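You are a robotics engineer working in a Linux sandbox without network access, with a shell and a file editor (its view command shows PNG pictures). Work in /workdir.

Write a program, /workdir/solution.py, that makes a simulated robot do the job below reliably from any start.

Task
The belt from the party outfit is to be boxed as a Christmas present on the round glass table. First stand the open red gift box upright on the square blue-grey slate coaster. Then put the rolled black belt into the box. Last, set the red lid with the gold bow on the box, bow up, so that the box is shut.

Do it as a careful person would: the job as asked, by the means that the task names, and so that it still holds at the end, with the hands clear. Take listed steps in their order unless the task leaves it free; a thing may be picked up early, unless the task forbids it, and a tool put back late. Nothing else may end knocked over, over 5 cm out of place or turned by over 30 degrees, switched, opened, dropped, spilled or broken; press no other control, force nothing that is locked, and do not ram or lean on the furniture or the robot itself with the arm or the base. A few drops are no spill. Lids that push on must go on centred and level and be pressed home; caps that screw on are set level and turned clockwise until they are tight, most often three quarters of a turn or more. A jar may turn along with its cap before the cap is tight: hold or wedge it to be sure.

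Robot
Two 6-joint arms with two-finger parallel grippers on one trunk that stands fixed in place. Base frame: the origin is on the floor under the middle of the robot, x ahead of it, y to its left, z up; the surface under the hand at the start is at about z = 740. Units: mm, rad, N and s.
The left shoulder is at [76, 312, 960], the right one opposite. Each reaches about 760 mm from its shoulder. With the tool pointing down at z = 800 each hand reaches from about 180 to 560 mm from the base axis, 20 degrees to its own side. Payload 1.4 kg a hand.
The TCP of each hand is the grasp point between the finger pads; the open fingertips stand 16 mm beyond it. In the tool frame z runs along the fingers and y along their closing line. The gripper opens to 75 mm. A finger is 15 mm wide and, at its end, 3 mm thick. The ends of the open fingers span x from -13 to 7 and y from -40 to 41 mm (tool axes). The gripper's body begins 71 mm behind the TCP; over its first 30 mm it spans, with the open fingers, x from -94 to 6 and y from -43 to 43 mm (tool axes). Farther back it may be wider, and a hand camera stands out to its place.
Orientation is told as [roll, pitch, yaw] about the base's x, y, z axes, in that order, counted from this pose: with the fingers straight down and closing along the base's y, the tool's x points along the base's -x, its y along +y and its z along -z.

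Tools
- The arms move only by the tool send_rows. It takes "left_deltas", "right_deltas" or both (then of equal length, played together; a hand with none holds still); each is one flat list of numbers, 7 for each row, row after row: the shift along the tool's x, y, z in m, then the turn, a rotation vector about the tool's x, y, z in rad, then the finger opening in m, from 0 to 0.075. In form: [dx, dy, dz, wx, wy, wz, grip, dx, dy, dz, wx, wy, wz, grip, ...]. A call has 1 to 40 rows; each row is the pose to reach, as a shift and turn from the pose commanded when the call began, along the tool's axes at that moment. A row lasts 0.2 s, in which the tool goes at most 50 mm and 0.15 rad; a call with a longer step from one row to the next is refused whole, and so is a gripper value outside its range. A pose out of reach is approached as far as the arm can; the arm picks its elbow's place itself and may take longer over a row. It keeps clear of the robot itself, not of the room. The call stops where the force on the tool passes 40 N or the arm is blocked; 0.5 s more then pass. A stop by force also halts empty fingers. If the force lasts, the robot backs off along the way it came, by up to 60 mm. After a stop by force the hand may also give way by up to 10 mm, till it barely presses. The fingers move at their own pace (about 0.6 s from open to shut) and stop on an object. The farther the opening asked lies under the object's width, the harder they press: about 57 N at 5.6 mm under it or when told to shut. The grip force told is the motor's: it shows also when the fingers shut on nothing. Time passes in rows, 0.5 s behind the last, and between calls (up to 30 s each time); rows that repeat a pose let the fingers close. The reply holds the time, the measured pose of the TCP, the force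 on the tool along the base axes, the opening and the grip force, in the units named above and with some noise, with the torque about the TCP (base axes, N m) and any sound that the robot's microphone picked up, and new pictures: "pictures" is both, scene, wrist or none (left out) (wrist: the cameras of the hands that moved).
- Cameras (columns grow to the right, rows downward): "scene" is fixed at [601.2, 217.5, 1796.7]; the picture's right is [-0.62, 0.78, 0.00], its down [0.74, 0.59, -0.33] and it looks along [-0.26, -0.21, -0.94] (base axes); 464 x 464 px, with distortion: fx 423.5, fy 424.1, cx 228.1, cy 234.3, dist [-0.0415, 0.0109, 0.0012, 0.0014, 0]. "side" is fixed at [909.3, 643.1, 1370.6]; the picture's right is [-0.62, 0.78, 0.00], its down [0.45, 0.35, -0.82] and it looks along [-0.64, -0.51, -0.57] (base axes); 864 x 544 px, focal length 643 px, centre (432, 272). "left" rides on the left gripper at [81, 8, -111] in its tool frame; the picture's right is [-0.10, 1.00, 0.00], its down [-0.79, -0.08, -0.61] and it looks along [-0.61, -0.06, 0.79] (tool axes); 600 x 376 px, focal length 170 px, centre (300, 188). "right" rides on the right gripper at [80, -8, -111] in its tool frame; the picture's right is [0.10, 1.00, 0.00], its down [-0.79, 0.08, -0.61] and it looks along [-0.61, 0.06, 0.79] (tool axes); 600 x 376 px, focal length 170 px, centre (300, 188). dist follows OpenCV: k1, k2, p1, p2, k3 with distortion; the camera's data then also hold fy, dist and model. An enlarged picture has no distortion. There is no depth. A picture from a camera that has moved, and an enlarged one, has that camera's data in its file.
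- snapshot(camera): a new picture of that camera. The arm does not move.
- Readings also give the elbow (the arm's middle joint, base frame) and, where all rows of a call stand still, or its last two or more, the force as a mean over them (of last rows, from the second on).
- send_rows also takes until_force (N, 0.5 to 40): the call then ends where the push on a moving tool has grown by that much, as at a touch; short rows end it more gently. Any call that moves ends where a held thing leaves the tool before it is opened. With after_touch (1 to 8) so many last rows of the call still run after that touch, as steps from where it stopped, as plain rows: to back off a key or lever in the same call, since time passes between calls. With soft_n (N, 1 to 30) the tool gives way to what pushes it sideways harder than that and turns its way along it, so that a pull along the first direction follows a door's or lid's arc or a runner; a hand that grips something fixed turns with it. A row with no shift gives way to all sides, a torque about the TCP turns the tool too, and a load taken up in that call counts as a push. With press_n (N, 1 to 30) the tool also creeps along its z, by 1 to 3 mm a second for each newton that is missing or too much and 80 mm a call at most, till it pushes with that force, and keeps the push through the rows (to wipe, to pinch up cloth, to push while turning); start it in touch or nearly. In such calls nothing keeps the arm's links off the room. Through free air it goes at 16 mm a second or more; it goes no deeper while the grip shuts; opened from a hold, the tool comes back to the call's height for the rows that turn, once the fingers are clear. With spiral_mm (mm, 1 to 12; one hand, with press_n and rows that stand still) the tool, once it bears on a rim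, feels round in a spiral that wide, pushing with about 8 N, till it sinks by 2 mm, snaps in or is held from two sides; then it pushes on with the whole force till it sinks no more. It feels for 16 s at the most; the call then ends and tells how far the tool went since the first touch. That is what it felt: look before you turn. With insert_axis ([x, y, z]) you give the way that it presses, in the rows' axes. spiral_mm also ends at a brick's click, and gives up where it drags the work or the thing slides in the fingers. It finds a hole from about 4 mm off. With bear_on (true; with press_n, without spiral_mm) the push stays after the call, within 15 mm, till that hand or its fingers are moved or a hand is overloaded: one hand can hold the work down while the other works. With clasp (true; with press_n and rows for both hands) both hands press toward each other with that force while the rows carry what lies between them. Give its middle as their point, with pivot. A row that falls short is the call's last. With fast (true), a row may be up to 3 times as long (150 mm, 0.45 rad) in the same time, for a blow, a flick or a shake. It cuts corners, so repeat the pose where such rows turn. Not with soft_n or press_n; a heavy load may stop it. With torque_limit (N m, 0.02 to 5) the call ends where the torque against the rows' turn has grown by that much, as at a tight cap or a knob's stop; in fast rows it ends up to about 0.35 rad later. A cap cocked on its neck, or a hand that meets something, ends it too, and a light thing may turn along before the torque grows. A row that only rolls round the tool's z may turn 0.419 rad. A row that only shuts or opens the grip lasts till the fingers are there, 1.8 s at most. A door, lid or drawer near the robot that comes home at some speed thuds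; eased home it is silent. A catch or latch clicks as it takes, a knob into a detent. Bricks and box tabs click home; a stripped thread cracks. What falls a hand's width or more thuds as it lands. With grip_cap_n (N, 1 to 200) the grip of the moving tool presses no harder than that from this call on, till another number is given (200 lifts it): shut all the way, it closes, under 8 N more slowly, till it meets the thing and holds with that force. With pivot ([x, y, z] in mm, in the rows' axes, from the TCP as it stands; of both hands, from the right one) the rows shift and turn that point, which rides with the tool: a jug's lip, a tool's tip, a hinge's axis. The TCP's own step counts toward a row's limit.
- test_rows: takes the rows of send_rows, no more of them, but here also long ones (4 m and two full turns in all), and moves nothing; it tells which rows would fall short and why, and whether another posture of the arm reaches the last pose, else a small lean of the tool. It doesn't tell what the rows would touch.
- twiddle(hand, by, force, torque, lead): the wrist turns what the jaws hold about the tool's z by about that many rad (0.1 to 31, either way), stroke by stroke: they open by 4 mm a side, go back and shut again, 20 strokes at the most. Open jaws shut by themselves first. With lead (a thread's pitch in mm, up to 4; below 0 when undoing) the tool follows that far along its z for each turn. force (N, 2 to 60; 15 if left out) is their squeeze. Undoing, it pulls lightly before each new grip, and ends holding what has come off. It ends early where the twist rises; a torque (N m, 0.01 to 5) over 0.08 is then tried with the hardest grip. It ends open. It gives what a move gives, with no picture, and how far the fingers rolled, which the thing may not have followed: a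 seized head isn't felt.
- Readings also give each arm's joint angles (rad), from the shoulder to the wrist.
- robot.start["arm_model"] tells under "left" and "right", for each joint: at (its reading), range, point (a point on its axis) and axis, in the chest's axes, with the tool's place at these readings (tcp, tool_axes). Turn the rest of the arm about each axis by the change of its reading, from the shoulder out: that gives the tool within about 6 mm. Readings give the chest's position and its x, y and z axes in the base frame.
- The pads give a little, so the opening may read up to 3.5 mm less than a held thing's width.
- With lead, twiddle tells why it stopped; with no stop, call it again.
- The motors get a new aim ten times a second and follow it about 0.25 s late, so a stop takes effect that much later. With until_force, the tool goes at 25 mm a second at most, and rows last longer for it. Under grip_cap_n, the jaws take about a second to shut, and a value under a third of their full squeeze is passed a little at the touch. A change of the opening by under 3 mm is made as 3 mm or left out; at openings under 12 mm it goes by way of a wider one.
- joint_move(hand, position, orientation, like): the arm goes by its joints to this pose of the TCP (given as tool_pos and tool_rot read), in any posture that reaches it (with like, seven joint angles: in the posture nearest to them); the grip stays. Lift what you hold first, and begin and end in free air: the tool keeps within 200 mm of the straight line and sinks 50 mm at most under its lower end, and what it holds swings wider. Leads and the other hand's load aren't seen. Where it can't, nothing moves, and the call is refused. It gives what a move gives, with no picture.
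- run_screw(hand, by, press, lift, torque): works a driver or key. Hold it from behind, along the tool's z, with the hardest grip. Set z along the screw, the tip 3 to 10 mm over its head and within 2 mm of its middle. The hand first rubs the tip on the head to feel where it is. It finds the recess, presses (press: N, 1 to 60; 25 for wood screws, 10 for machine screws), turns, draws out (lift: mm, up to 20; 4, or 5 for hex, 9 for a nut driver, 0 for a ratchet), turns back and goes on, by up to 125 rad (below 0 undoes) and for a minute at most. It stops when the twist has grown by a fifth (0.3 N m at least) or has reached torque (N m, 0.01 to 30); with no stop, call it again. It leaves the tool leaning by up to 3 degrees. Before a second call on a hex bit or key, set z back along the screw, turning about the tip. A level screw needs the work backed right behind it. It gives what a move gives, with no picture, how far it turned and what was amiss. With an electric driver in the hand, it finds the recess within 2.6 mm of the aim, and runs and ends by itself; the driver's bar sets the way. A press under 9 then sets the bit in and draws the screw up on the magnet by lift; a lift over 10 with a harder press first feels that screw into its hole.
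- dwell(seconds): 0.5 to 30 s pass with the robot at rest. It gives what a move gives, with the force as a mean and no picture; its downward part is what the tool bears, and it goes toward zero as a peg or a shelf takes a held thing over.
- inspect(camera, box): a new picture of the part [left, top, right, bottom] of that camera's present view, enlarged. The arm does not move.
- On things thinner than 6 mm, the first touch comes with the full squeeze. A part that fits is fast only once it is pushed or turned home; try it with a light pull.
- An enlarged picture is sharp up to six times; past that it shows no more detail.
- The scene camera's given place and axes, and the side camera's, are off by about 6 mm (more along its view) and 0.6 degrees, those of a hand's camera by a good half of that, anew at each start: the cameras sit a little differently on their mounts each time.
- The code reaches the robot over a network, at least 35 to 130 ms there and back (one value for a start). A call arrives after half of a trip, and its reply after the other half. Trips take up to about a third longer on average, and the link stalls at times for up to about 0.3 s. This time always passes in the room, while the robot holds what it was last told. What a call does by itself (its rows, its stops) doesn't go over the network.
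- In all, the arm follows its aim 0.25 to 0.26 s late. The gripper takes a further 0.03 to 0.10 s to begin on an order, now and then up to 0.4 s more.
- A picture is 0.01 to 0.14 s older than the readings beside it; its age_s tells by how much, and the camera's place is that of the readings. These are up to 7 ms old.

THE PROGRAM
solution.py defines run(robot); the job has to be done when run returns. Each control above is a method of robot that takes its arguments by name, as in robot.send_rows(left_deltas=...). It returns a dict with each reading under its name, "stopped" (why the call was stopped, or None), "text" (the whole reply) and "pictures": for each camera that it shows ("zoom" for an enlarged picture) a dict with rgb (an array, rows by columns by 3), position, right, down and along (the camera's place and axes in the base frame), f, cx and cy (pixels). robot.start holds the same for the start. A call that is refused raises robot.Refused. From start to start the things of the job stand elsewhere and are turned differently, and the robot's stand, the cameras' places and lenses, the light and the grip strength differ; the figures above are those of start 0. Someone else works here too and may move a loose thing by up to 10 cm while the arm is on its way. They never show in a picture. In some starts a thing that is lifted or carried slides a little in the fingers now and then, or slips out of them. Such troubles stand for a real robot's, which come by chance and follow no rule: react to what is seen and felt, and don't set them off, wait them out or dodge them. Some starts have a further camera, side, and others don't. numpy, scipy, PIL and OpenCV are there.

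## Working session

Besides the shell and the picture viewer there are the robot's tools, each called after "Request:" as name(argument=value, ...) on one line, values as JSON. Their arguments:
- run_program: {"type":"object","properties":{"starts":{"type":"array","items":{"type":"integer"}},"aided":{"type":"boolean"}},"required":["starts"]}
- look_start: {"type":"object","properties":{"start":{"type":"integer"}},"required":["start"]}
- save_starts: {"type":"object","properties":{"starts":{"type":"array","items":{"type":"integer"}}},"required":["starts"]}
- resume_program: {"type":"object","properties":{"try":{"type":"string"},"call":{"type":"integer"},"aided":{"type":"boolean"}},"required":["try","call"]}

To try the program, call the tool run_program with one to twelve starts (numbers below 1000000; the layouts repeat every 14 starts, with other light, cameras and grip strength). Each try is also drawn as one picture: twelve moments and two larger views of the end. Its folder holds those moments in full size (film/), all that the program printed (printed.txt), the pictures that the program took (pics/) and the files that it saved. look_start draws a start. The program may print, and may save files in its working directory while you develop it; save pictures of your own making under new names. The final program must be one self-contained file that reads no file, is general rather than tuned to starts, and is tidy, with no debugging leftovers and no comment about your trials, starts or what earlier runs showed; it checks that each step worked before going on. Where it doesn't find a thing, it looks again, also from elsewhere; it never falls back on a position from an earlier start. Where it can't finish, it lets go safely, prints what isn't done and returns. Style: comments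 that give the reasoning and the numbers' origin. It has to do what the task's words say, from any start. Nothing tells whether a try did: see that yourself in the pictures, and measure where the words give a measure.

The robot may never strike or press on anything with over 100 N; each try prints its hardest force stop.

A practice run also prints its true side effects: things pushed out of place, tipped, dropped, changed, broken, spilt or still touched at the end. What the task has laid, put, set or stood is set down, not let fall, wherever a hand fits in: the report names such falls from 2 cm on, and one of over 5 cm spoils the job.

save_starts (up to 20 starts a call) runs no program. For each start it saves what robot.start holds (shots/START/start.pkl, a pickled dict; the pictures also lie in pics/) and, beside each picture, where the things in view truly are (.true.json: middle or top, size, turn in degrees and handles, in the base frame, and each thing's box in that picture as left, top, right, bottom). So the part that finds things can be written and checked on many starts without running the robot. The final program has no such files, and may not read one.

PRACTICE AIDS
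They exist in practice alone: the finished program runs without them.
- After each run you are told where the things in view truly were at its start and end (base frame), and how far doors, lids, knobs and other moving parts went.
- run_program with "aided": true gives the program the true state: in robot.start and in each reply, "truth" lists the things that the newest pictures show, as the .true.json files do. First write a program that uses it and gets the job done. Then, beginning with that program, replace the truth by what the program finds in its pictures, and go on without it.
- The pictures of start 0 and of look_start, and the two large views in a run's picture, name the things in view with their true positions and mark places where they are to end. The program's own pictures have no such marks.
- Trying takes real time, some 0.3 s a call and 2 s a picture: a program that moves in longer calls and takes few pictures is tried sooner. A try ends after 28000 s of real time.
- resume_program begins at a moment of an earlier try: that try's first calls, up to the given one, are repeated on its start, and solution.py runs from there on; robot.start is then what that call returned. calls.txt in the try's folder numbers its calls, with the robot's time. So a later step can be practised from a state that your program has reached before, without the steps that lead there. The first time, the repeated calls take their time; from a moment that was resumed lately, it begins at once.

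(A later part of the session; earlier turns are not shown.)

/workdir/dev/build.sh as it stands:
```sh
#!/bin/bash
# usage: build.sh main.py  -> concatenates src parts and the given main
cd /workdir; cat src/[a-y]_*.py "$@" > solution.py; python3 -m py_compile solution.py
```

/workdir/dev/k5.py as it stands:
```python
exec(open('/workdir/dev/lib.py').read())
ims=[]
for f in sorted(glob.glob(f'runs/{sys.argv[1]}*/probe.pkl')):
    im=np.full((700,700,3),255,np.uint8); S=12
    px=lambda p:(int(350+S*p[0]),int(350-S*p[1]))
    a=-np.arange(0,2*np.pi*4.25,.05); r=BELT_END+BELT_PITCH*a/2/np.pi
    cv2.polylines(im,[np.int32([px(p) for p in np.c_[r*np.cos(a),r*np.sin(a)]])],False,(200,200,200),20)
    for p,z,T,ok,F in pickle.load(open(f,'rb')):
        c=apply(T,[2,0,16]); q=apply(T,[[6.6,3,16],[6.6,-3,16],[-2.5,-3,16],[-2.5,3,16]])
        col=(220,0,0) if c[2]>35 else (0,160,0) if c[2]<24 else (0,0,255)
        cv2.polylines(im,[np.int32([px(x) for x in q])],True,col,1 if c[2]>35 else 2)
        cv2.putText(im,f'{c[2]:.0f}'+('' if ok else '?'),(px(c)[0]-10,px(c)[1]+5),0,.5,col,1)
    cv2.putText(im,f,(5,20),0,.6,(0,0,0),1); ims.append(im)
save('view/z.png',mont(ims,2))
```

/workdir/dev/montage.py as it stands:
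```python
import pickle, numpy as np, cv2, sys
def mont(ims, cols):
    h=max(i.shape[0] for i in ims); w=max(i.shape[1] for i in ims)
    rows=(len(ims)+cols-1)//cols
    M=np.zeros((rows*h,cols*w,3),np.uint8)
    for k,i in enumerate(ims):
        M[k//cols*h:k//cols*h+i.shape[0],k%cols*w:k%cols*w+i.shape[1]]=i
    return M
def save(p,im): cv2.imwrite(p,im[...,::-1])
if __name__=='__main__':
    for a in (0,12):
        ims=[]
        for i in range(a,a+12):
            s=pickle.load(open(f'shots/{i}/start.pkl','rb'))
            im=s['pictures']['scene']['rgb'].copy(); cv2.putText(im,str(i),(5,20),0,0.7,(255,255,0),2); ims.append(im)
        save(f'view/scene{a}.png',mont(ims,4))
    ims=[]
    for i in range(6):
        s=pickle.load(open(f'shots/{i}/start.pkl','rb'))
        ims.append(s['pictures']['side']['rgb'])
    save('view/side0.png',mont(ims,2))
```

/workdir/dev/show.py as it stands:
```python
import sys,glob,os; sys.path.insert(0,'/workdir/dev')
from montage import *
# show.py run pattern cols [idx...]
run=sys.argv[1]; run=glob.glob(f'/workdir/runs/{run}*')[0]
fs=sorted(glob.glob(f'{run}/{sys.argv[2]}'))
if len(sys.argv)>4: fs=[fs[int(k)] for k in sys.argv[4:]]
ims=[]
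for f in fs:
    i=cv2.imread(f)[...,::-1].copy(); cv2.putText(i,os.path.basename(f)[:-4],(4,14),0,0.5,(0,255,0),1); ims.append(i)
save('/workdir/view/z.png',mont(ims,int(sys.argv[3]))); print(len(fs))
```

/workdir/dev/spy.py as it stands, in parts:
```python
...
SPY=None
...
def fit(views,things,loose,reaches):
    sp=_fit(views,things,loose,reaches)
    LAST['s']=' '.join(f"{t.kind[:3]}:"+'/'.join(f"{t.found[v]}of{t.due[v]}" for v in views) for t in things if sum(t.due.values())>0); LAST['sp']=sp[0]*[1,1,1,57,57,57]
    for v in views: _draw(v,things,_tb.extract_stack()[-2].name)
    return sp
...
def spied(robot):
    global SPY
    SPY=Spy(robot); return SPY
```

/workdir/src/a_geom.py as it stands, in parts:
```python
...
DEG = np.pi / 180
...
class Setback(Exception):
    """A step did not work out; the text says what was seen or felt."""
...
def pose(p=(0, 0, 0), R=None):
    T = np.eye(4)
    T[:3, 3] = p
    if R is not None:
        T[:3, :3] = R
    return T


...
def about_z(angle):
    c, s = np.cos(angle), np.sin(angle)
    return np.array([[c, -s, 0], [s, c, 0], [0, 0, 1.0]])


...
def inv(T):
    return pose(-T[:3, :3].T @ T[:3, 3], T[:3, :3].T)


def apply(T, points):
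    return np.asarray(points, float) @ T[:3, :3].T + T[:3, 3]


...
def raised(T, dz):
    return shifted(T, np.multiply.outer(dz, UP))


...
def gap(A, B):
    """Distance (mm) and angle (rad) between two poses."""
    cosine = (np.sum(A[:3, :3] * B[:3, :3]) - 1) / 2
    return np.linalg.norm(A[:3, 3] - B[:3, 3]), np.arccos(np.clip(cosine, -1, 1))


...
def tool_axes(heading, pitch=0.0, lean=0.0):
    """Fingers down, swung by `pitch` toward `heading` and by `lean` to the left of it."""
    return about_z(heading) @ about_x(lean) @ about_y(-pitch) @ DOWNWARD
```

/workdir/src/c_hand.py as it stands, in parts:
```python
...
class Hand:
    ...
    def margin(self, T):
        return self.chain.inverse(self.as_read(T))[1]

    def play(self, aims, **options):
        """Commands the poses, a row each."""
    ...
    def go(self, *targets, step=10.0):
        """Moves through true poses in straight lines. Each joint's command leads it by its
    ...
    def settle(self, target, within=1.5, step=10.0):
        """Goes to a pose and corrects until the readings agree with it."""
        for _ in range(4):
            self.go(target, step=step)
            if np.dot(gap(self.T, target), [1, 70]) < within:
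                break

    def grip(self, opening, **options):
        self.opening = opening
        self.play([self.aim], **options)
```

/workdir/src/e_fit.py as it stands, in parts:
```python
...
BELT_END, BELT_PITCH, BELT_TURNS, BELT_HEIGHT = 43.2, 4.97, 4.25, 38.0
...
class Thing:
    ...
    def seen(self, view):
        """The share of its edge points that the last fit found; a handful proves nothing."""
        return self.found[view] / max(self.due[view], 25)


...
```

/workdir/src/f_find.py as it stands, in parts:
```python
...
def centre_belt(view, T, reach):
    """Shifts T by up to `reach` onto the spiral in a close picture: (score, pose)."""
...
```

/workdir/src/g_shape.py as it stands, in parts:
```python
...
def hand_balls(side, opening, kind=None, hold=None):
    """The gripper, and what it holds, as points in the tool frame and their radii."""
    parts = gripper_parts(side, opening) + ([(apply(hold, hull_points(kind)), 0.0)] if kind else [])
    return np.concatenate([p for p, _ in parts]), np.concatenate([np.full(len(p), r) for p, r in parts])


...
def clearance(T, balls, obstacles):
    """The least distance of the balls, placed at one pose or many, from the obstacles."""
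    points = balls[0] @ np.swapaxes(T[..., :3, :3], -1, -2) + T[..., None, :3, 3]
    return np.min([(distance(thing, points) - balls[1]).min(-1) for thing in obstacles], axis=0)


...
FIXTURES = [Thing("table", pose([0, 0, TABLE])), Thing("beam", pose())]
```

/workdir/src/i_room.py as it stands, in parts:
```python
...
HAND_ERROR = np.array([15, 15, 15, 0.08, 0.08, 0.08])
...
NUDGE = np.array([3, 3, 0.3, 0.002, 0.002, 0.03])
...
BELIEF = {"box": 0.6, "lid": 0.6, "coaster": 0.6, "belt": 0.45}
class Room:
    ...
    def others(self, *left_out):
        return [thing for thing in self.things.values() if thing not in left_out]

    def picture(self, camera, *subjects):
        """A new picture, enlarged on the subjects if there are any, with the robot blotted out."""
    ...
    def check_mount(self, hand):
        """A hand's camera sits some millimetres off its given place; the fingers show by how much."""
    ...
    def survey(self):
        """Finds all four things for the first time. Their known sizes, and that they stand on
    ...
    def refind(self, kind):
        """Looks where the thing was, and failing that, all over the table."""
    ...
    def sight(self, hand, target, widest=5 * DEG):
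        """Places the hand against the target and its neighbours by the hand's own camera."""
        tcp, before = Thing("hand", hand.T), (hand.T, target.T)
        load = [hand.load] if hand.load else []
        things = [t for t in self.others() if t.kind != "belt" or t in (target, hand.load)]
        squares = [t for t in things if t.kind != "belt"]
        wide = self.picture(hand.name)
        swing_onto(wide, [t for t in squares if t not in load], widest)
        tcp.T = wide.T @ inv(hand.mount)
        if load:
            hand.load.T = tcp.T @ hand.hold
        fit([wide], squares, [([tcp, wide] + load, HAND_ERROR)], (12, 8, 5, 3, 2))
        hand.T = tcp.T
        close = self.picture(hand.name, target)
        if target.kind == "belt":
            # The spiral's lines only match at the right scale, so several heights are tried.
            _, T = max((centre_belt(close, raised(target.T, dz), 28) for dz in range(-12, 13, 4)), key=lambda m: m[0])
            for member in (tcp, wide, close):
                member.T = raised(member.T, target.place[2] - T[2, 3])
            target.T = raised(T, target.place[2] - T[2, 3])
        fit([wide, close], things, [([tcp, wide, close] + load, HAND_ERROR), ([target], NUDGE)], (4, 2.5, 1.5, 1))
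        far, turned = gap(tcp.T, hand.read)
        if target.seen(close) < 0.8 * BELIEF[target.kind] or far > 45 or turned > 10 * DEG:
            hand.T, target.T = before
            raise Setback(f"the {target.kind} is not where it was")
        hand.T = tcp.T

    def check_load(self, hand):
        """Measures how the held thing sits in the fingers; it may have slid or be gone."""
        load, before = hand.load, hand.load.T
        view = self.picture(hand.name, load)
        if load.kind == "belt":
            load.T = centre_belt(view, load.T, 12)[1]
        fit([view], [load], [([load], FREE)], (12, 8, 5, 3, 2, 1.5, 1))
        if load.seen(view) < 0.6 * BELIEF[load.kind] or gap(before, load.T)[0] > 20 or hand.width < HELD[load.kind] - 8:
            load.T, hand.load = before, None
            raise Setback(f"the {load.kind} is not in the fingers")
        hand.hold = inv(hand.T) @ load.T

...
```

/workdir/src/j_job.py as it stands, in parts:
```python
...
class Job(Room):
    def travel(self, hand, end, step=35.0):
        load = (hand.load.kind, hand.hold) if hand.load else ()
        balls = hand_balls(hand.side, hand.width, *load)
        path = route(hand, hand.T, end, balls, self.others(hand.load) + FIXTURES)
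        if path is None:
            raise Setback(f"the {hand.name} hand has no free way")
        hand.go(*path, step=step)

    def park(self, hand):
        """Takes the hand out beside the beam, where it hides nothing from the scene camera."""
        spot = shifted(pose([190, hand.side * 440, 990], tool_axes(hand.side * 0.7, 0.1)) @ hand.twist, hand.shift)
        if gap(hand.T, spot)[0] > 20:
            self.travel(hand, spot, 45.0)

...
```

Request:
run_program(starts=[1,2], aided=true)

```text
start 1: the program ran to its end; ended at 352 s after 485 calls; force stops 0; side effects: belt is still touched; picture: runs/015_start1/film.png
truly, at the start (base frame, mm): gift box middle [549.0, 232.0, 788.0], turned 158.0 degrees; slate coaster middle [361.0, 90.0, 742.0], turned 49.0 degrees; rolled belt middle [428.0, -119.0, 759.0], turned 116.0 degrees; gift box top [549.0, 232.0, 744.0], turned 158.0 degrees; gift box lid middle [631.0, -112.0, 766.0], turned -24.0 degrees
truly, at the end (base frame, mm): gift box middle [549.0, 232.0, 788.0], turned 158.0 degrees; slate coaster middle [361.0, 90.0, 742.0], turned 49.0 degrees; rolled belt middle [426.0, -120.0, 759.0], turned 117.0 degrees; gift box top [549.0, 232.0, 744.0], turned 158.0 degrees; gift box lid middle [631.0, -112.0, 766.0], turned -24.0 degrees
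:74of98/0of0 sp [0.9 0.7 0.4 0.1 0.1 0.2]
432 sight r dE [ 0.1 -0.1 -0.5] 0.2 E [-0.4  3.4 -2.8] [ 0.6 -2.6  3.9] | lid:79of94/11of11 box:74of304/0of0 bel:121of145/135of146 coa:68of98/0of0 sp [0.7 0.6 0.3 0.1 0.1 0.2]
437 sight r dE [-0.2  0.8  0.3] 0.2 E [-0.7  4.2 -2.4] [ 0.6 -2.5  3.8] | lid:80of94/10of10 box:81of304/0of0 bel:121of141/131of143 coa:69of98/0of0 sp [0.8 0.6 0.3 0.1 0.1 0.2]
440 sight r dE [ 0.1 -0.9 -0.4] 0.3 E [-0.5  3.3 -2.9] [ 0.5 -2.6  4. ] | lid:81of96/12of12 box:72of304/0of0 bel:112of141/129of142 coa:73of98/0of0 sp [0.7 0.6 0.3 0.1 0.1 0.2]
445 sight r dE [-0.   0.1  0.2] 0.2 E [-0.5  3.4 -2.7] [ 0.4 -2.5  3.9] | lid:83of98/11of11 box:76of304/0of0 bel:111of136/125of136 coa:72of98/0of0 sp [0.7 0.6 0.3 0.1 0.1 0.1]
448 sight r dE [-0.   0.6 -0.3] 0.2 E [-0.6  4.  -2.9] [ 0.5 -2.5  4. ] | lid:86of100/15of15 box:71of304/0of0 bel:125of143/127of143 coa:75of98/0of0 sp [0.6 0.6 0.3 0.1 0.1 0.1]
453 sight r dE [ 0.1 -0.   0.3] 0.2 E [-0.5  4.  -2.6] [ 0.5 -2.5  3.8] | lid:84of100/16of16 box:74of304/0of0 bel:127of142/127of142 coa:72of98/0of0 sp [0.6 0.6 0.3 0.1 0.1 0.1]
456 sight r dE [ 0.2 -0.1 -0.3] 0.2 E [-0.3  3.8 -2.9] [ 0.4 -2.6  3.9] | lid:87of102/18of18 box:68of304/0of0 bel:120of141/126of141 coa:71of98/0of0 sp [0.6 0.6 0.3 0.1 0.1 0.1]
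461 sight r dE [-0.6  1.4  0.2] 0.1 E [-0.8  5.2 -2.7] [ 0.4 -2.6  3.8] | lid:87of103/18of18 box:70of304/0of0 bel:115of139/122of139 coa:75of98/0of0 sp [0.6 0.6 0.3 0.1 0.1 0.1]
464 sight r dE [-0.  -0.1 -0.2] 0.0 E [-0.9  5.1 -2.8] [ 0.5 -2.7  3.8] | lid:80of94/8of9 box:77of304/0of0 bel:113of127/115of127 coa:65of98/0of0 sp [0.8 0.7 0.4 0.1 0.1 0.2]
469 sight r dE [ 0.4 -2.   0.2] 0.2 E [-0.4  3.1 -2.6] [ 0.5 -2.6  4. ] | lid:79of91/6of7 box:80of304/0of0 bel:105of130/119of130 coa:72of98/0of0 sp [0.9 0.7 0.4 0.1 0.1 0.2]
472 sight r dE [-0.1  0.4 -0.4] 0.1 E [-0.5  3.5 -3. ] [ 0.4 -2.5  3.9] | lid:84of98/12of12 box:70of304/0of0 bel:120of135/126of135 coa:73of98/0of0 sp [0.7 0.6 0.3 0.1 0.1 0.2]
477 sight r dE [0.3 0.1 0.5] 0.0 E [-0.2  3.6 -2.5] [ 0.5 -2.5  3.9] | lid:82of97/12of12 box:73of304/0of0 bel:108of136/123of136 coa:71of98/0of0 sp [0.7 0.6 0.3 0.1 0.1 0.2]
480 sight r dE [-0.5  0.4 -0.4] 0.1 E [-0.8  4.1 -2.8] [ 0.5 -2.6  3.9] | lid:83of99/14of14 box:71of304/0of0 bel:113of128/114of129 coa:73of98/0of0 sp [0.7 0.6 0.3 0.1 0.1 0.2]
485 sight r dE [0.3 0.1 0.2] 0.1 E [-0.4  4.1 -2.7] [ 0.5 -2.5  3.9] | lid:83of98/13of13 box:73of304/0of0 bel:115of125/113of126 coa:76of98/0of0 sp [0.7 0.6 0.3 0.1 0.1 0.2]

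start 2: the program ran to its end; ended at 377 s after 483 calls; force stops 0; side effects: belt is still touched; picture: runs/015_start2/film.png
truly, at the start (base frame, mm): gift box middle [580.0, 236.0, 788.0], turned 127.0 degrees; slate coaster middle [463.0, 52.0, 742.0], turned 61.0 degrees; rolled belt middle [467.0, -235.0, 759.0], turned -113.0 degrees; gift box top [580.0, 236.0, 744.0], turned 127.0 degrees; gift box lid middle [701.0, -30.0, 766.0], turned -139.0 degrees
truly, at the end (base frame, mm): gift box middle [580.0, 236.0, 788.0], turned 127.0 degrees; slate coaster middle [463.0, 52.0, 742.0], turned 61.0 degrees; rolled belt middle [461.0, -240.0, 759.0], turned -114.0 degrees; gift box top [580.0, 236.0, 744.0], turned 127.0 degrees; gift box lid middle [701.0, -30.0, 766.0], turned -139.0 degrees
2of172 coa:9of9/0of0 sp [1.1 1.9 0.9 0.4 0.4 0.3]
422 sight r dE [-1.  -0.2  0.4] 1.0 E [ 0.5 -5.2 -6.2] [1.  2.  1.1] | lid:34of190/0of0 bel:66of156/69of159 coa:7of9/0of0 sp [1.  2.1 0.8 0.9 0.6 0.3]
425 sight r dE [-2.1 -0.   6.9] 1.9 E [-1.6 -5.2  0.6] [1.7 0.3 0.8] | lid:175of190/0of0 bel:115of185/115of185 coa:2of6/0of0 sp [1.5 1.4 0.5 0.2 0.2 0.3]
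429 sight r dE [ 1.1  2.5 -6.3] 1.4 E [-0.5 -2.7 -5.7] [2.3 1.4 0.5] | lid:41of190/0of0 bel:73of184/74of186 sp [1.9 1.5 0.7 0.7 0.7 0.3]
432 sight r dE [-1.1 -2.6 -4. ] 4.1 E [-1.6 -5.2 -9.7] [ 1.6 -2.6 -0.1] | lid:93of190/0of0 bel:72of179/66of179 sp [1.8 1.6 0.8 0.8 0.5 0.3]
439 sight r dE [-1.4  2.4 10.5] 3.0 E [-3.  -2.8  0.9] [1.9 0.1 1.1] | lid:173of190/0of0 bel:110of180/112of179 coa:1of6/0of0 sp [1.4 1.3 0.5 0.2 0.2 0.3]
442 sight r dE [-0.1 -0.3 -0.5] 0.3 E [-3.1 -3.1  0.4] [1.8 0.4 1.1] | lid:175of190/0of0 bel:105of175/116of177 coa:1of6/0of0 sp [1.5 1.4 0.6 0.2 0.2 0.3]
446 sight r dE [ 0.1 -0.9  0.2] 0.1 E [-3.  -4.   0.6] [1.7 0.2 1. ] | lid:173of190/0of0 bel:107of175/111of176 coa:1of5/0of0 sp [1.4 1.3 0.6 0.2 0.2 0.3]
449 sight r dE [ 3.7 -0.5 -7.7] 1.4 E [ 0.7 -4.5 -7. ] [1.9 1.6 0.6] | lid:43of190/0of0 bel:74of175/71of177 sp [2.  1.6 0.8 0.7 0.6 0.3]
455 sight r dE [1.3 0.5 1.5] 3.2 E [ 2.  -4.  -5.5] [ 3.5 -1.  -0.3] | lid:39of190/0of0 bel:66of174/74of174 sp [2.  1.8 0.8 0.9 0.6 0.4]
458 sight r dE [-4.8 -0.   5.5] 2.3 E [-2.8 -4.   0.1] [1.8 0.2 0.7] | lid:174of190/0of0 bel:112of170/110of170 coa:5of19/0of0 sp [1.6 1.4 0.6 0.2 0.2 0.3]
462 sight r dE [ 0.2 -1.1  0.7] 0.4 E [-2.7 -5.2  0.7] [1.8 0.3 1. ] | lid:175of190/0of0 bel:101of168/109of170 sp [1.6 1.4 0.6 0.2 0.2 0.3]
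465 sight r dE [-0.5  1.8 -0.4] 0.3 E [-3.1 -3.4  0.4] [1.9 0.2 1.3] | lid:174of190/0of0 bel:110of185/118of186 sp [1.4 1.3 0.5 0.2 0.2 0.3]
469 sight r dE [0.4 0.8 0.4] 0.3 E [-2.8 -2.6  0.7] [1.9 0.3 1. ] | lid:141of156/0of0 bel:111of184/118of185 sp [2.  1.6 0.5 0.2 0.2 0.4]
472 sight r dE [-0.8  1.5 -0.7] 0.2 E [-3.6 -1.1  0.1] [1.9 0.2 1.2] | lid:175of190/0of0 bel:108of180/117of181 sp [1.4 1.3 0.5 0.2 0.2 0.3]
476 sight r dE [-0.1  0.3  0.5] 0.1 E [-3.7 -0.8  0.5] [1.9 0.3 1.2] | lid:176of190/0of0 bel:103of180/115of181 sp [1.5 1.3 0.6 0.2 0.2 0.3]
479 sight r dE [ 0.3 -1.  -0.3] 0.1 E [-3.5 -1.8  0.2] [1.8 0.2 1.2] | lid:174of190/0of0 bel:102of175/111of176 sp [1.4 1.3 0.6 0.2 0.2 0.3]
483 sight r dE [-0.2 -1.6  0.4] 0.2 E [-3.7 -3.3  0.6] [1.9 0.3 1.3] | lid:174of190/0of0 bel:103of175/109of176 sp [1.5 1.3 0.6 0.2 0.2 0.3]
```

```bash
cd /workdir; python3 dev/k5.py 015; grep check_mount runs/015*/printed.txt
```

```text
runs/015_start1/printed.txt:  4 check_mount right [-5.7 -0.1  4.7] | fin:85of89 fin:88of89
runs/015_start2/printed.txt:  4 check_mount right [1.  1.2 1.8] | fin:82of89 fin:87of89
```

View /workdir/view/z.png

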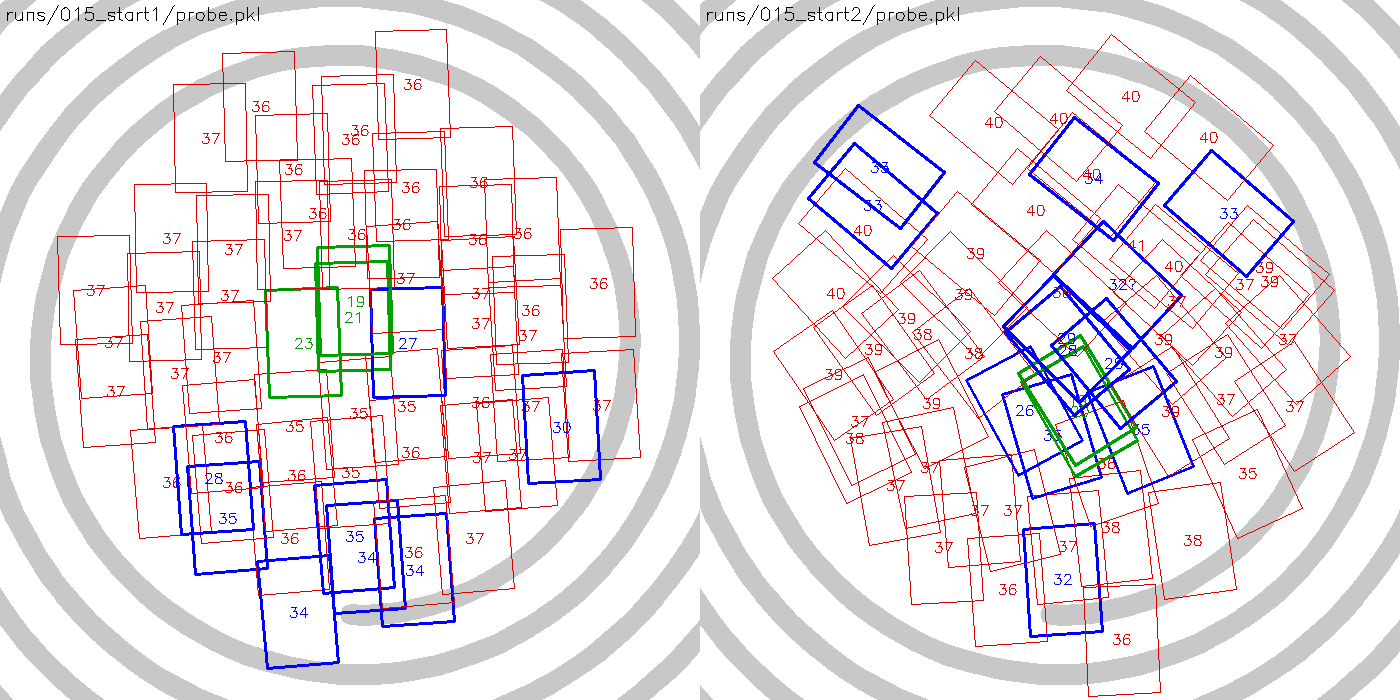

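```bash
cd /workdir; ls runs/015_start1/pics | head -30; python3 dev/show.py 015_start1 'pics/*zoom*.png' 3 0 1 2 3 4 5 6 7 8
```

```text
000_left.json
000_left.png
000_right.json
000_right.png
000_scene.json
000_scene.png
000_side.json
000_side.png
005_zoom.json
005_zoom.png
006_scene.json
006_scene.png
007_zoom.json
007_zoom.png
008_zoom.json
008_zoom.png
009_zoom.json
009_zoom.png
010_zoom.json
010_zoom.png
015_right.json
015_right.png
016_zoom.json
016_zoom.png
018_right.json
018_right.png
019_zoom.json
019_zoom.png
024_right.json
024_right.png
9
```

View /workdir/view/z.png

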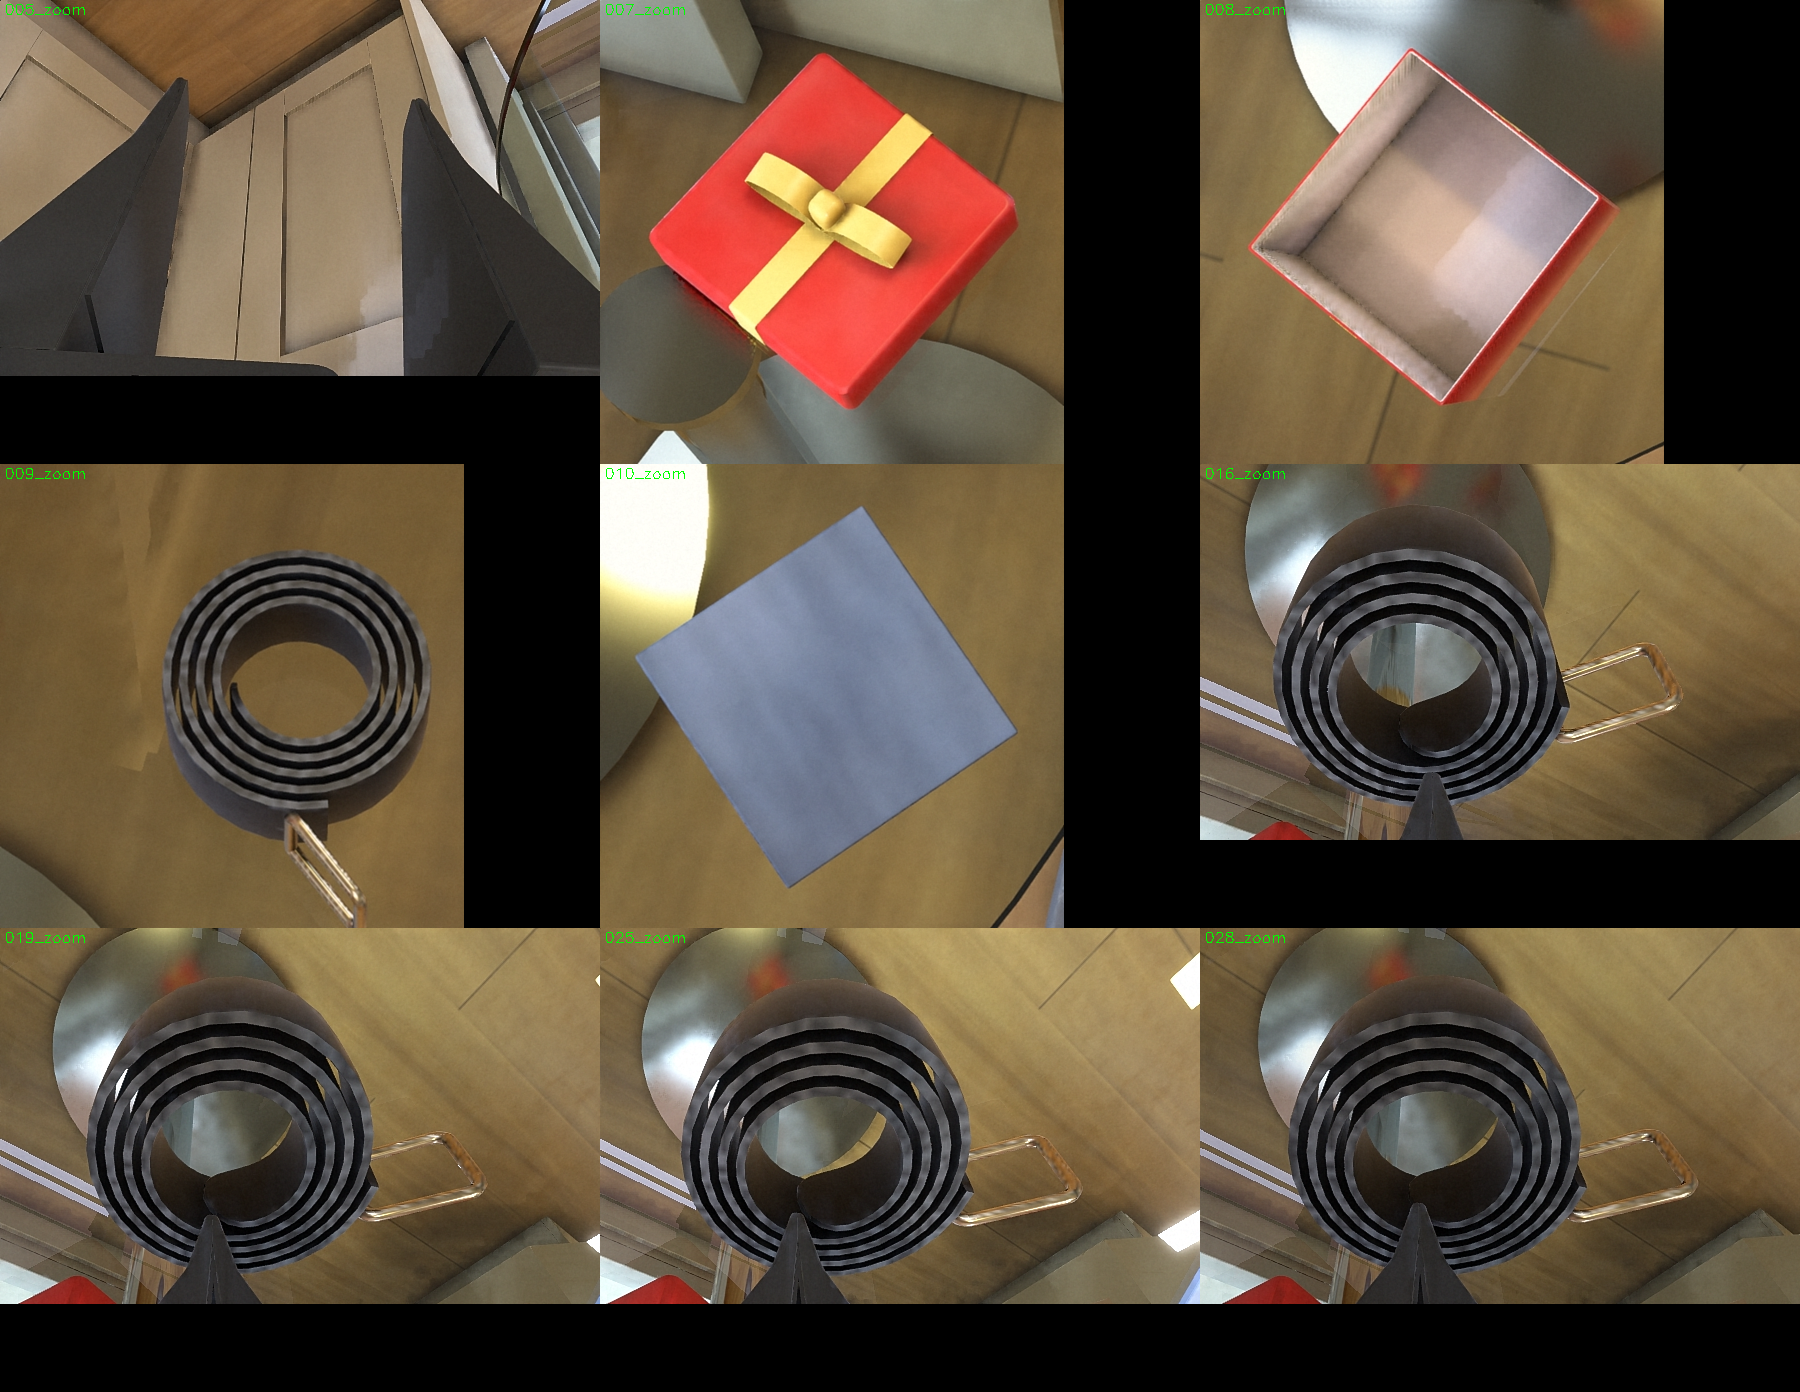

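```bash
cd /workdir; python3 - <<'E'
import re
s=open('src/i_room.py').read()
a=s.index('        close = self.picture(hand.name, target)')
b=s.index('    def check_load')
s=s[:a]+'''        close = self.picture(hand.name, target)
        outcomes, first = [], tcp.T
        # The belt's lines only match at nearly the right scale, so several heights are tried.
        for dz in (0, -7, 7) if target.kind == "belt" else (0,):
            tcp.T = raised(first, dz)
            wide.T = close.T = tcp.T @ hand.mount
            if load:
                hand.load.T = tcp.T @ hand.hold
            if target.kind == "belt":
                target.T = centre_belt(close, before[1], 28)[1]
            fit([wide, close], things, [([tcp, wide, close] + load, HAND_ERROR), ([target], NUDGE)], (4, 2.5, 1.5, 1))
            outcomes.append((sum(sum(t.found.values()) for t in things), target.seen(close), tcp.T, target.T))
        _, seen, hand.T, target.T = max(outcomes, key=lambda outcome: outcome[0])
        far, turned = gap(hand.T, hand.read)
        if seen < 0.8 * BELIEF[target.kind] or far > 45 or turned > 10 * DEG:
            hand.T, target.T = before
            raise Setback(f"the {target.kind} is not where it was")

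'''+s[b:]
open('src/i_room.py','w').write(s)
E
python3 - <<'E'
import json,glob
print(json.load(open(glob.glob('/workdir/shots/0/pics/*scene.true.json')[0])))
E
cat > dev/m5.py <<'E'
def run(robot):
    global VERBOSE
    import pickle,io,contextlib
    VERBOSE=False
    out=[]
    with contextlib.redirect_stdout(open('log.txt','w')):
      job=Job(spied(robot))
      for h in job.hands.values(): job.park(h)
      h=job.hands['right']; job.check_mount(h)
      job.survey()
      for pitch in (22,42):
       for phi in (-65,-45,-25,25,45,65,90,135,180,-135,-90) if pitch==22 else (-45,45):
        for back in (0,1):
          belt=job.things['belt']; p=pitch*DEG
          def take(depth):
              # tip middle at tool (2,.,16); wedge's middle at the coil's top
              A=tool_axes(0,p); off=-(A@[2,0,16])
              return pose(R=about_z(phi*DEG))@pose([28.5,0,BELT_HEIGHT-depth],about_z(np.pi/2+back*np.pi))@pose(off+[3*(np.tan(p)-np.tan(43*DEG-p)),0,0],A)
          T=belt.T@take(10)
          if min(h.margin(T),h.margin(raised(T,50)))<.15 or clearance(T,hand_balls(-1,54),job.others(belt)+FIXTURES)<10: continue
          try:
            h.opening=54
            job.travel(h,belt.T@take(-35)); job.sight(h,belt,12*DEG)
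            h.go(belt.T@take(-20),belt.T@take(-8)); job.sight(h,belt,3*DEG)
            h.go(belt.T@take(-4)); h.settle(belt.T@take(-3),1.5)
            r0=inv(take(0)@inv(take(0)))@inv(belt.T)@h.T
            B0=belt.T
            h.go(belt.T@take(24),step=5); 
            job.sight(h,belt,2*DEG)
            def tip(): 
                q=apply(inv(belt.T)@h.T,[[2,s*(h.width/2+1.5),16] for s in (-1,1)]); q=q[np.argmin(np.hypot(q[:,0],q[:,1]))]; return q
            t1=tip(); mv=(inv(B0)@belt.T)[:2,3]; y0=SPY.truth['belt']['yaw']
            h.grip(0); h.play([h.aim]*2)
            job.sight(h,belt,2*DEG); t2=tip(); w=h.width; y1=SPY.truth['belt']['yaw']
            G=h.T
            h.load,h.hold=belt,inv(h.T)@belt.T
            h.go(raised(h.T,30))
            try: job.check_load(h)
            except Setback: pass
            tr=SPY.truth['belt']
            out.append(f"p{pitch} phi{phi} b{back} down {t1} moved {mv} | shut w{w} {t2} dyaw {y1-y0:.0f} | lift foot {tr['foot_top_z'][0]-740:.0f} tilt {tr['tilt']} dyaw {tr['yaw']-y1:.0f} w{h.width}")
            h.go(G,step=6); h.load=None; h.grip(h.width+9); h.go(raised(h.T,45))
            job.picture('right'); tr=SPY.truth['belt']; out[-1]+=f" | after foot {tr['foot_top_z'][0]-740:.0f}"
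          except Setback as e:
            out.append(f"p{pitch} phi{phi} b{back} {e}"); h.load=None; h.grip(54); h.go(raised(h.T,45))
          job.park(h); job.refind('belt')
    print('\n'.join(out))
E
dev/build.sh dev/spy.py dev/m5.py
```

```text
{'time_s': 0.0, 'things': [{'name': 'gift box', 'centre': [577.0, 167.0, 788.0], 'size': [131.0, 131.0, 97.0], 'yaw': -95.0, 'tilt': 0, 'foot_top_z': [740.0, 837.0], 'box': [177, 318, 261, 405]}, {'name': 'slate coaster', 'centre': [418.0, 142.0, 742.0], 'size': [95.0, 95.0, 4.0], 'yaw': -42.0, 'tilt': 0, 'foot_top_z': [740.0, 744.0], 'box': [230, 283, 274, 327]}, {'name': 'rolled belt', 'centre': [326.0, -240.0, 759.0], 'size': [124.0, 86.0, 38.0], 'yaw': -99.0, 'tilt': 1, 'foot_top_z': [739.0, 778.0], 'box': [144, 173, 181, 211]}, {'name': 'gift box', 'top': [577.0, 167.0, 744.0], 'size': [124.0, 124.0], 'yaw': -95.0}, {'name': 'gift box lid', 'centre': [517.0, -132.0, 766.0], 'size': [139.0, 139.0, 52.0], 'yaw': 68.0, 'tilt': 0, 'foot_top_z': [740.0, 792.0], 'box': [108, 232, 180, 305]}]}
```

Request:
run_program(starts=[1,2], aided=true)

```text
start 1: the program ran to its end; ended at 483 s after 368 calls; force stops 0; side effects: none; picture: runs/016_start1/film.png
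truly, at the start (base frame, mm): gift box middle [549.0, 232.0, 788.0], turned 158.0 degrees; slate coaster middle [361.0, 90.0, 742.0], turned 49.0 degrees; rolled belt middle [428.0, -119.0, 759.0], turned 116.0 degrees; gift box top [549.0, 232.0, 744.0], turned 158.0 degrees; gift box lid middle [631.0, -112.0, 766.0], turned -24.0 degrees
truly, at the end (base frame, mm): gift box middle [549.0, 232.0, 788.0], turned 158.0 degrees; slate coaster middle [361.0, 90.0, 742.0], turned 49.0 degrees; rolled belt middle [408.0, -207.0, 759.0], turned 71.0 degrees; gift box top [549.0, 232.0, 744.0], turned 158.0 degrees; gift box lid middle [631.0, -112.0, 766.0], turned -24.0 degrees
p22 phi-65 b1 down [-1.1 -1.6 17.8] moved [0.3 0.3] | shut w38.9 [-0.2 -4.6 18.2] dyaw 0 | lift foot 21 tilt 1 dyaw 0 w38.9 | after foot -1
p22 phi-45 b1 down [-0.1 -2.  18. ] moved [-3.1 -0.6] | shut w38.4 [ 2.3 -4.5 18.5] dyaw 0 | lift foot 19 tilt 1 dyaw 0 w38.4 | after foot -1
p22 phi-25 b1 down [-2.  -6.  15.7] moved [2. 8.] | shut w38.2 [ 4.4 -2.9 19.5] dyaw 9 | lift foot 20 tilt 1 dyaw 0 w38.2 | after foot -1
p22 phi25 b1 down [-1.1 -2.8 19.6] moved [-3.9  6.1] | shut w36.5 [ 5.5  0.7 19.8] dyaw 1 | lift foot 18 tilt 2 dyaw 0 w36.5 | after foot -1
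p22 phi45 b1 down [-0.1 -3.8 20.2] moved [-0.5  0.4] | shut w36.1 [ 5.7  2.2 20. ] dyaw -2 | lift foot 19 tilt 2 dyaw 0 w36.1 | after foot -1
p22 phi65 b0 down [-3.1 -0.3 18.7] moved [ 2.4 -0.8] | shut w38.4 [-0.4  4.9 18.2] dyaw 0 | lift foot 21 tilt 1 dyaw 0 w38.4 | after foot -1
p22 phi65 b1 down [11.1 -8.3 11. ] moved [-9.8  1. ] | shut w38.4 [ 4.7  2.9 18.3] dyaw 0 | lift foot 20 tilt 1 dyaw 0 w38.4 | after foot 37
p22 phi90 b1 down [ 2.4 -1.3 19.3] moved [-2.5  2.7] | shut w37.0 [ 1.5  4.4 19.3] dyaw 0 | lift foot 21 tilt 1 dyaw 0 w36.8 | after foot -1
p22 phi135 b0 down [-2.  -0.8 17.3] moved [0.3 1. ] | shut w37.8 [-4.2  1.7 18.9] dyaw 0 | lift foot 22 tilt 2 dyaw 0 w37.8 | after foot -1
p22 phi135 b1 down [ 2.4  1.4 17.9] moved [-0.9 -0.9] | shut w38.2 [-1.7  4.5 18. ] dyaw 0 | lift foot 22 tilt 1 dyaw 0 w38.2 | after foot -1
p22 phi180 b0 down [ 2.5 -2.4 19.7] moved [-0.4  0.5] | shut w38.6 [-4.4 -1.8 18. ] dyaw 0 | lift foot 22 tilt 1 dyaw 0 w38.6 | after foot -1
p22 phi-135 b0 down [ 2.6 -1.7 17.2] moved [-2.6  0.7] | shut w38.2 [-1.1 -5.  18. ] dyaw 0 | lift foot 21 tilt 1 dyaw 0 w38.2 | after foot -1
p22 phi-90 b0 down [ 2.1 -0.3 19.7] moved [-0.9 -6.6] | shut w36.3 [ 2.2 -6.  19.5] dyaw 0 | lift foot 23 tilt 0 dyaw 0 w36.3 | after foot -1
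p42 phi-45 b1 down [-6.  -6.8 25.8] moved [-4.1 -4.6] | shut w38.2 [ -3.7 -10.1  25.3] dyaw 0 | lift foot 5 tilt 11 dyaw 6 w34.0 | after foot -1
p42 phi45 b1 the belt is not where it was

start 2: the program crashed; ended at 138 s after 97 calls; force stops 0; side effects: belt on the floor; picture: runs/016_start2/film.png
truly, at the start (base frame, mm): gift box middle [580.0, 236.0, 788.0], turned 127.0 degrees; slate coaster middle [463.0, 52.0, 742.0], turned 61.0 degrees; rolled belt middle [467.0, -235.0, 759.0], turned -113.0 degrees; gift box top [580.0, 236.0, 744.0], turned 127.0 degrees; gift box lid middle [701.0, -30.0, 766.0], turned -139.0 degrees
truly, at the end (base frame, mm): gift box middle [580.0, 236.0, 788.0], turned 127.0 degrees; slate coaster middle [463.0, 52.0, 742.0], turned 61.0 degrees; rolled belt middle [563.0, -684.0, 53.0], turned 63.0 degrees; gift box top [580.0, 236.0, 744.0], turned 127.0 degrees; gift box lid middle [701.0, -30.0, 766.0], turned -139.0 degrees
Traceback (most recent call last):
  File "solution.py", line 1320, in run
    job.park(h); job.refind('belt')
                 ~~~~~~~~~~^^^^^^^^
  File "solution.py", line 1253, in g
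    try: r=f(s,*a,**k)
           ~^^^^^^^^^^
  File "solution.py", line 1060, in refind
    raise Setback(f"the {kind} is not to be seen")
<run_path>.Setback: the belt is not to be seen
```

```bash
cd /workdir; grep -v "examine\|^      " runs/016_start2/log.txt | cut -c1-170 | tail -32
```

```text
  4 check_mount right [1.  1.2 1.7] | fin:82of89 fin:88of89
  9 survey lid:182of190/0of0/0of0/0of0 box:0of0/263of304/0of0/0of0 bel:0of0/0of0/179of201/0of0 coa:0of0/0of0/0of0/94of98
 12 sight SETBACK the belt is not where it was | bel:27of191/25of191
 18 refind belt [ 420.6 -154.1  740. ] y-102.6 t0.0 true [419.0, -168.0, 759.0] y-104.0 t1 foot 739.0
 21 sight r dE [-5.8 -5.8  1.1] 3.0 E [-5.8 -5.8  1.1] [-0.6  2.3  1.7] | lid:31of107/6of8 box:96of160/0of0 coa:21of37/0of0 bel:156of198/162of198 sp [1.8 1.7 0.6 0.2 0.3 
 24 sight r dE [ 0.3 -0.1 -0.5] 0.3 E [-5.5 -5.9  0.6] [-0.8  2.2  1.4] | lid:9of98/1of6 box:30of167/0of0 coa:8of38/3of15 bel:146of191/138of191 sp [1.7 1.7 0.5 0.3 0.3 0.
 32 sight r dE [-0.3 -1.1 -0.1] 0.3 E [-5.8 -7.   0.5] [-0.5  2.2  1.4] | lid:13of101/0of9 box:36of186/0of0 coa:17of31/17of25 bel:101of171/88of172 sp [1.4 2.  0.7 0.2 0.2
 36 sight r dE [ 0.2 -0.2 -0. ] 0.0 E [-5.6 -7.2  0.5] [-0.5  2.2  1.5] | lid:4of102/0of7 box:61of238/0of0 coa:20of38/22of30 bel:80of164/71of167 sp [1.2 1.8 0.8 0.2 0.4 0
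 38 check_load d [ 0.4  0.  -0.1] [-0.  -0.5 -0.2] w38.5 | bel:128of170 [ 411.8 -159.9  762.6] y-104.0 t1.9 true [413.0, -171.0, 781.0] y-104.0 t2 foot 759.0
 44 refind belt [ 418.5 -150.   740. ] y-101.7 t0.0 true [419.0, -169.0, 759.0] y-103.0 t1 foot 739.0
 47 sight r dE [ 4.8 -0.9  2.5] 3.6 E [-0.8 -8.1  3. ] [ 0.8 -1.1  0.5] | lid:11of148/0of0 coa:7of12/0of0 bel:147of191/150of191 sp [1.2 1.3 0.6 0.4 0.3 0.3]
 50 sight r dE [-1.2  0.6 -0.4] 0.3 E [-2.  -7.5  2.5] [ 0.7 -1.   0.2] | lid:10of133/0of0 coa:7of12/0of0 bel:106of170/92of170 sp [1.3 1.6 0.7 0.5 0.3 0.3]
 55 sight r dE [-1.4  1.  -0. ] 0.4 E [-3.3 -6.4  2.5] [ 0.6 -0.9  0.6] | lid:15of109/0of0 bel:78of140/62of139 sp [2.6 3.1 0.5 0.4 0.3 0.6]
 59 sight r dE [-0.3 -1.5 -0.2] 0.2 E [-3.7 -7.9  2.3] [ 0.5 -0.9  0.5] | lid:11of112/0of0 bel:41of123/43of126 sp [3.  3.2 0.8 0.5 0.3 0.6]
 61 check_load d [ 0.1 -0.4  0. ] [-0.4 -0.2  3.1] w39.5 | bel:105of121 [ 408.7 -160.3  763.2] y-99.4 t2.0 true [411.0, -171.0, 781.0] y-104.0 t2 foot 759.0
 67 refind belt [ 419.5 -154.9  740. ] y-102.1 t0.0 true [418.0, -169.0, 759.0] y-104.0 t1 foot 739.0
 71 sight r dE [ 0.8 -0.8 -0.9] 3.4 E [-2.9 -8.7  1.4] [-1.3  1.9  1.4] | lid:7of26/0of0 box:55of304/0of0 coa:25of86/8of19 bel:156of199/149of200 sp [1.1 0.9 0.5 0.2 0.3 0
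 74 sight r dE [-5.7  3.1 -0.4] 0.3 E [-8.5 -5.7  1. ] [-1.1  1.8  1.6] | lid:13of13/0of0 box:117of292/0of0 coa:42of85/20of27 bel:145of189/152of190 sp [0.9 0.7 0.5 0.1 0.
 79 sight r dE [ 0.6 -1.3 -4.7] 1.0 E [-7.9 -6.9 -3.7] [-1.1  0.8  1.6] | lid:6of9/0of0 box:43of292/0of0 coa:29of70/16of29 bel:134of172/122of172 sp [1.1 1.1 0.5 0.2 0.3 0
 83 sight r dE [ 0.9  0.3 -0.3] 0.3 E [-7.1 -6.6 -4. ] [-0.9  1.   1.6] | lid:7of11/0of0 box:45of297/0of0 coa:37of85/26of50 bel:122of164/111of166 sp [0.9 0.9 0.5 0.1 0.3 
 85 check_load d [-2.1  1.1 -1.9] [2.5 1.  0.8] w39.0 | bel:97of164 [ 412.  -170.   759.8] y-102.2 t1.4 true [413.0, -173.0, 780.0] y-103.0 t2 foot 759.0
   !! 90 None ["right joints allow a turn about the tool's z of: [2.269, -2.094]", 'heard: thud, thud']
 97 refind SETBACK the belt is not to be seen | bel:97of164
```

View /workdir/runs/016_start2/film.png

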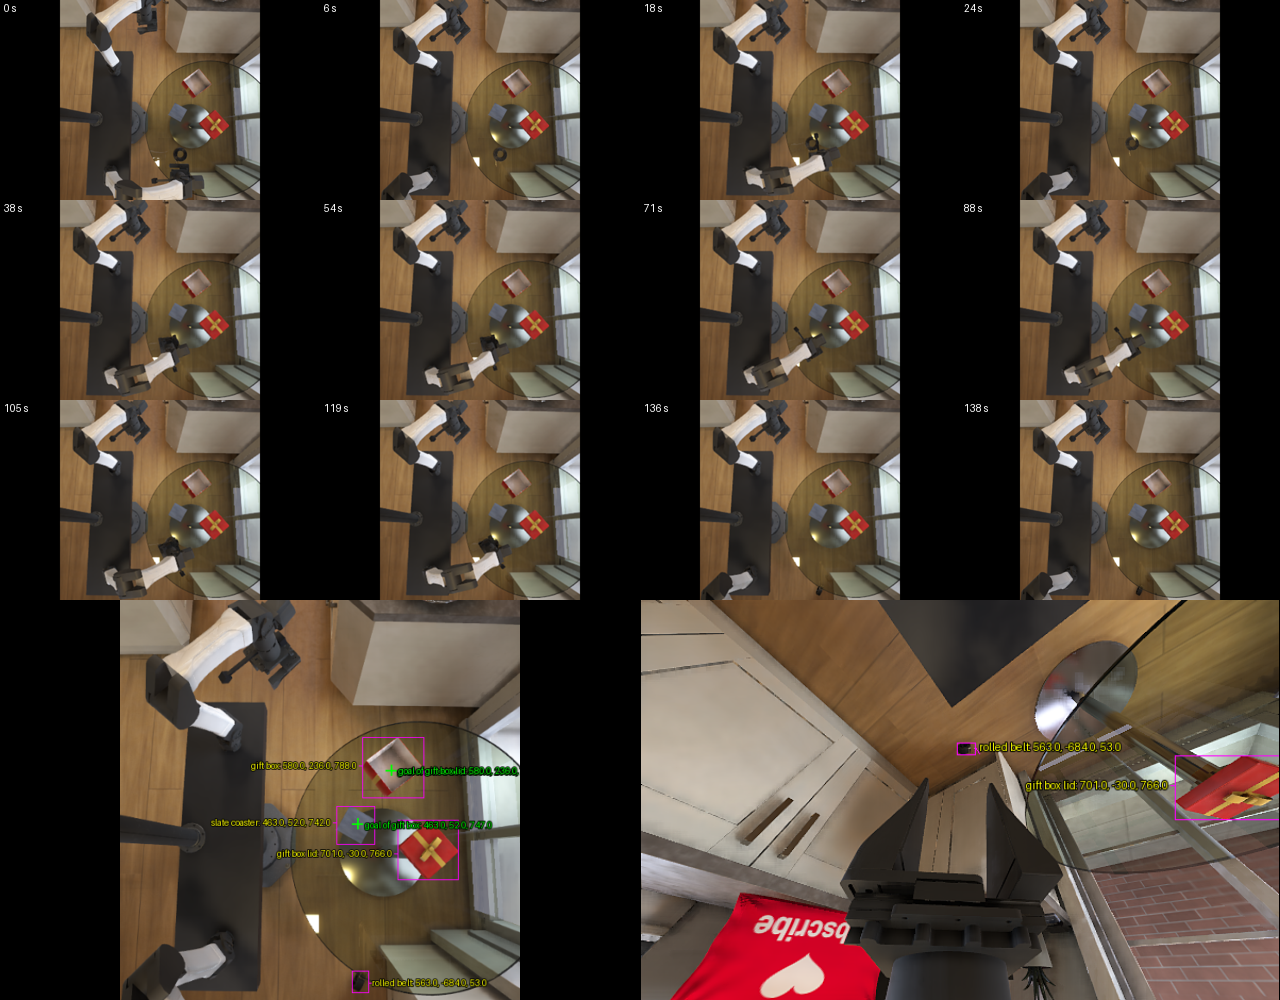

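```bash
cd /workdir; ls runs/016_start2/*.jpg | head -40 | xargs -n1 basename | tr '\n' ' '; python3 dev/show.py 016_start2 'o02[0-4].jpg' 2
```

```text
o004.jpg o006.jpg o007.jpg o008.jpg o009.jpg o011.jpg o012.jpg o018.jpg o020.jpg o021.jpg o023.jpg o024.jpg o031.jpg o032.jpg o035.jpg o036.jpg o038.jpg o044.jpg o046.jpg o047.jpg o049.jpg o050.jpg o054.jpg o055.jpg o058.jpg o059.jpg o061.jpg o067.jpg o070.jpg o071.jpg o073.jpg o074.jpg o078.jpg o079.jpg o082.jpg o083.jpg o085.jpg 4
```

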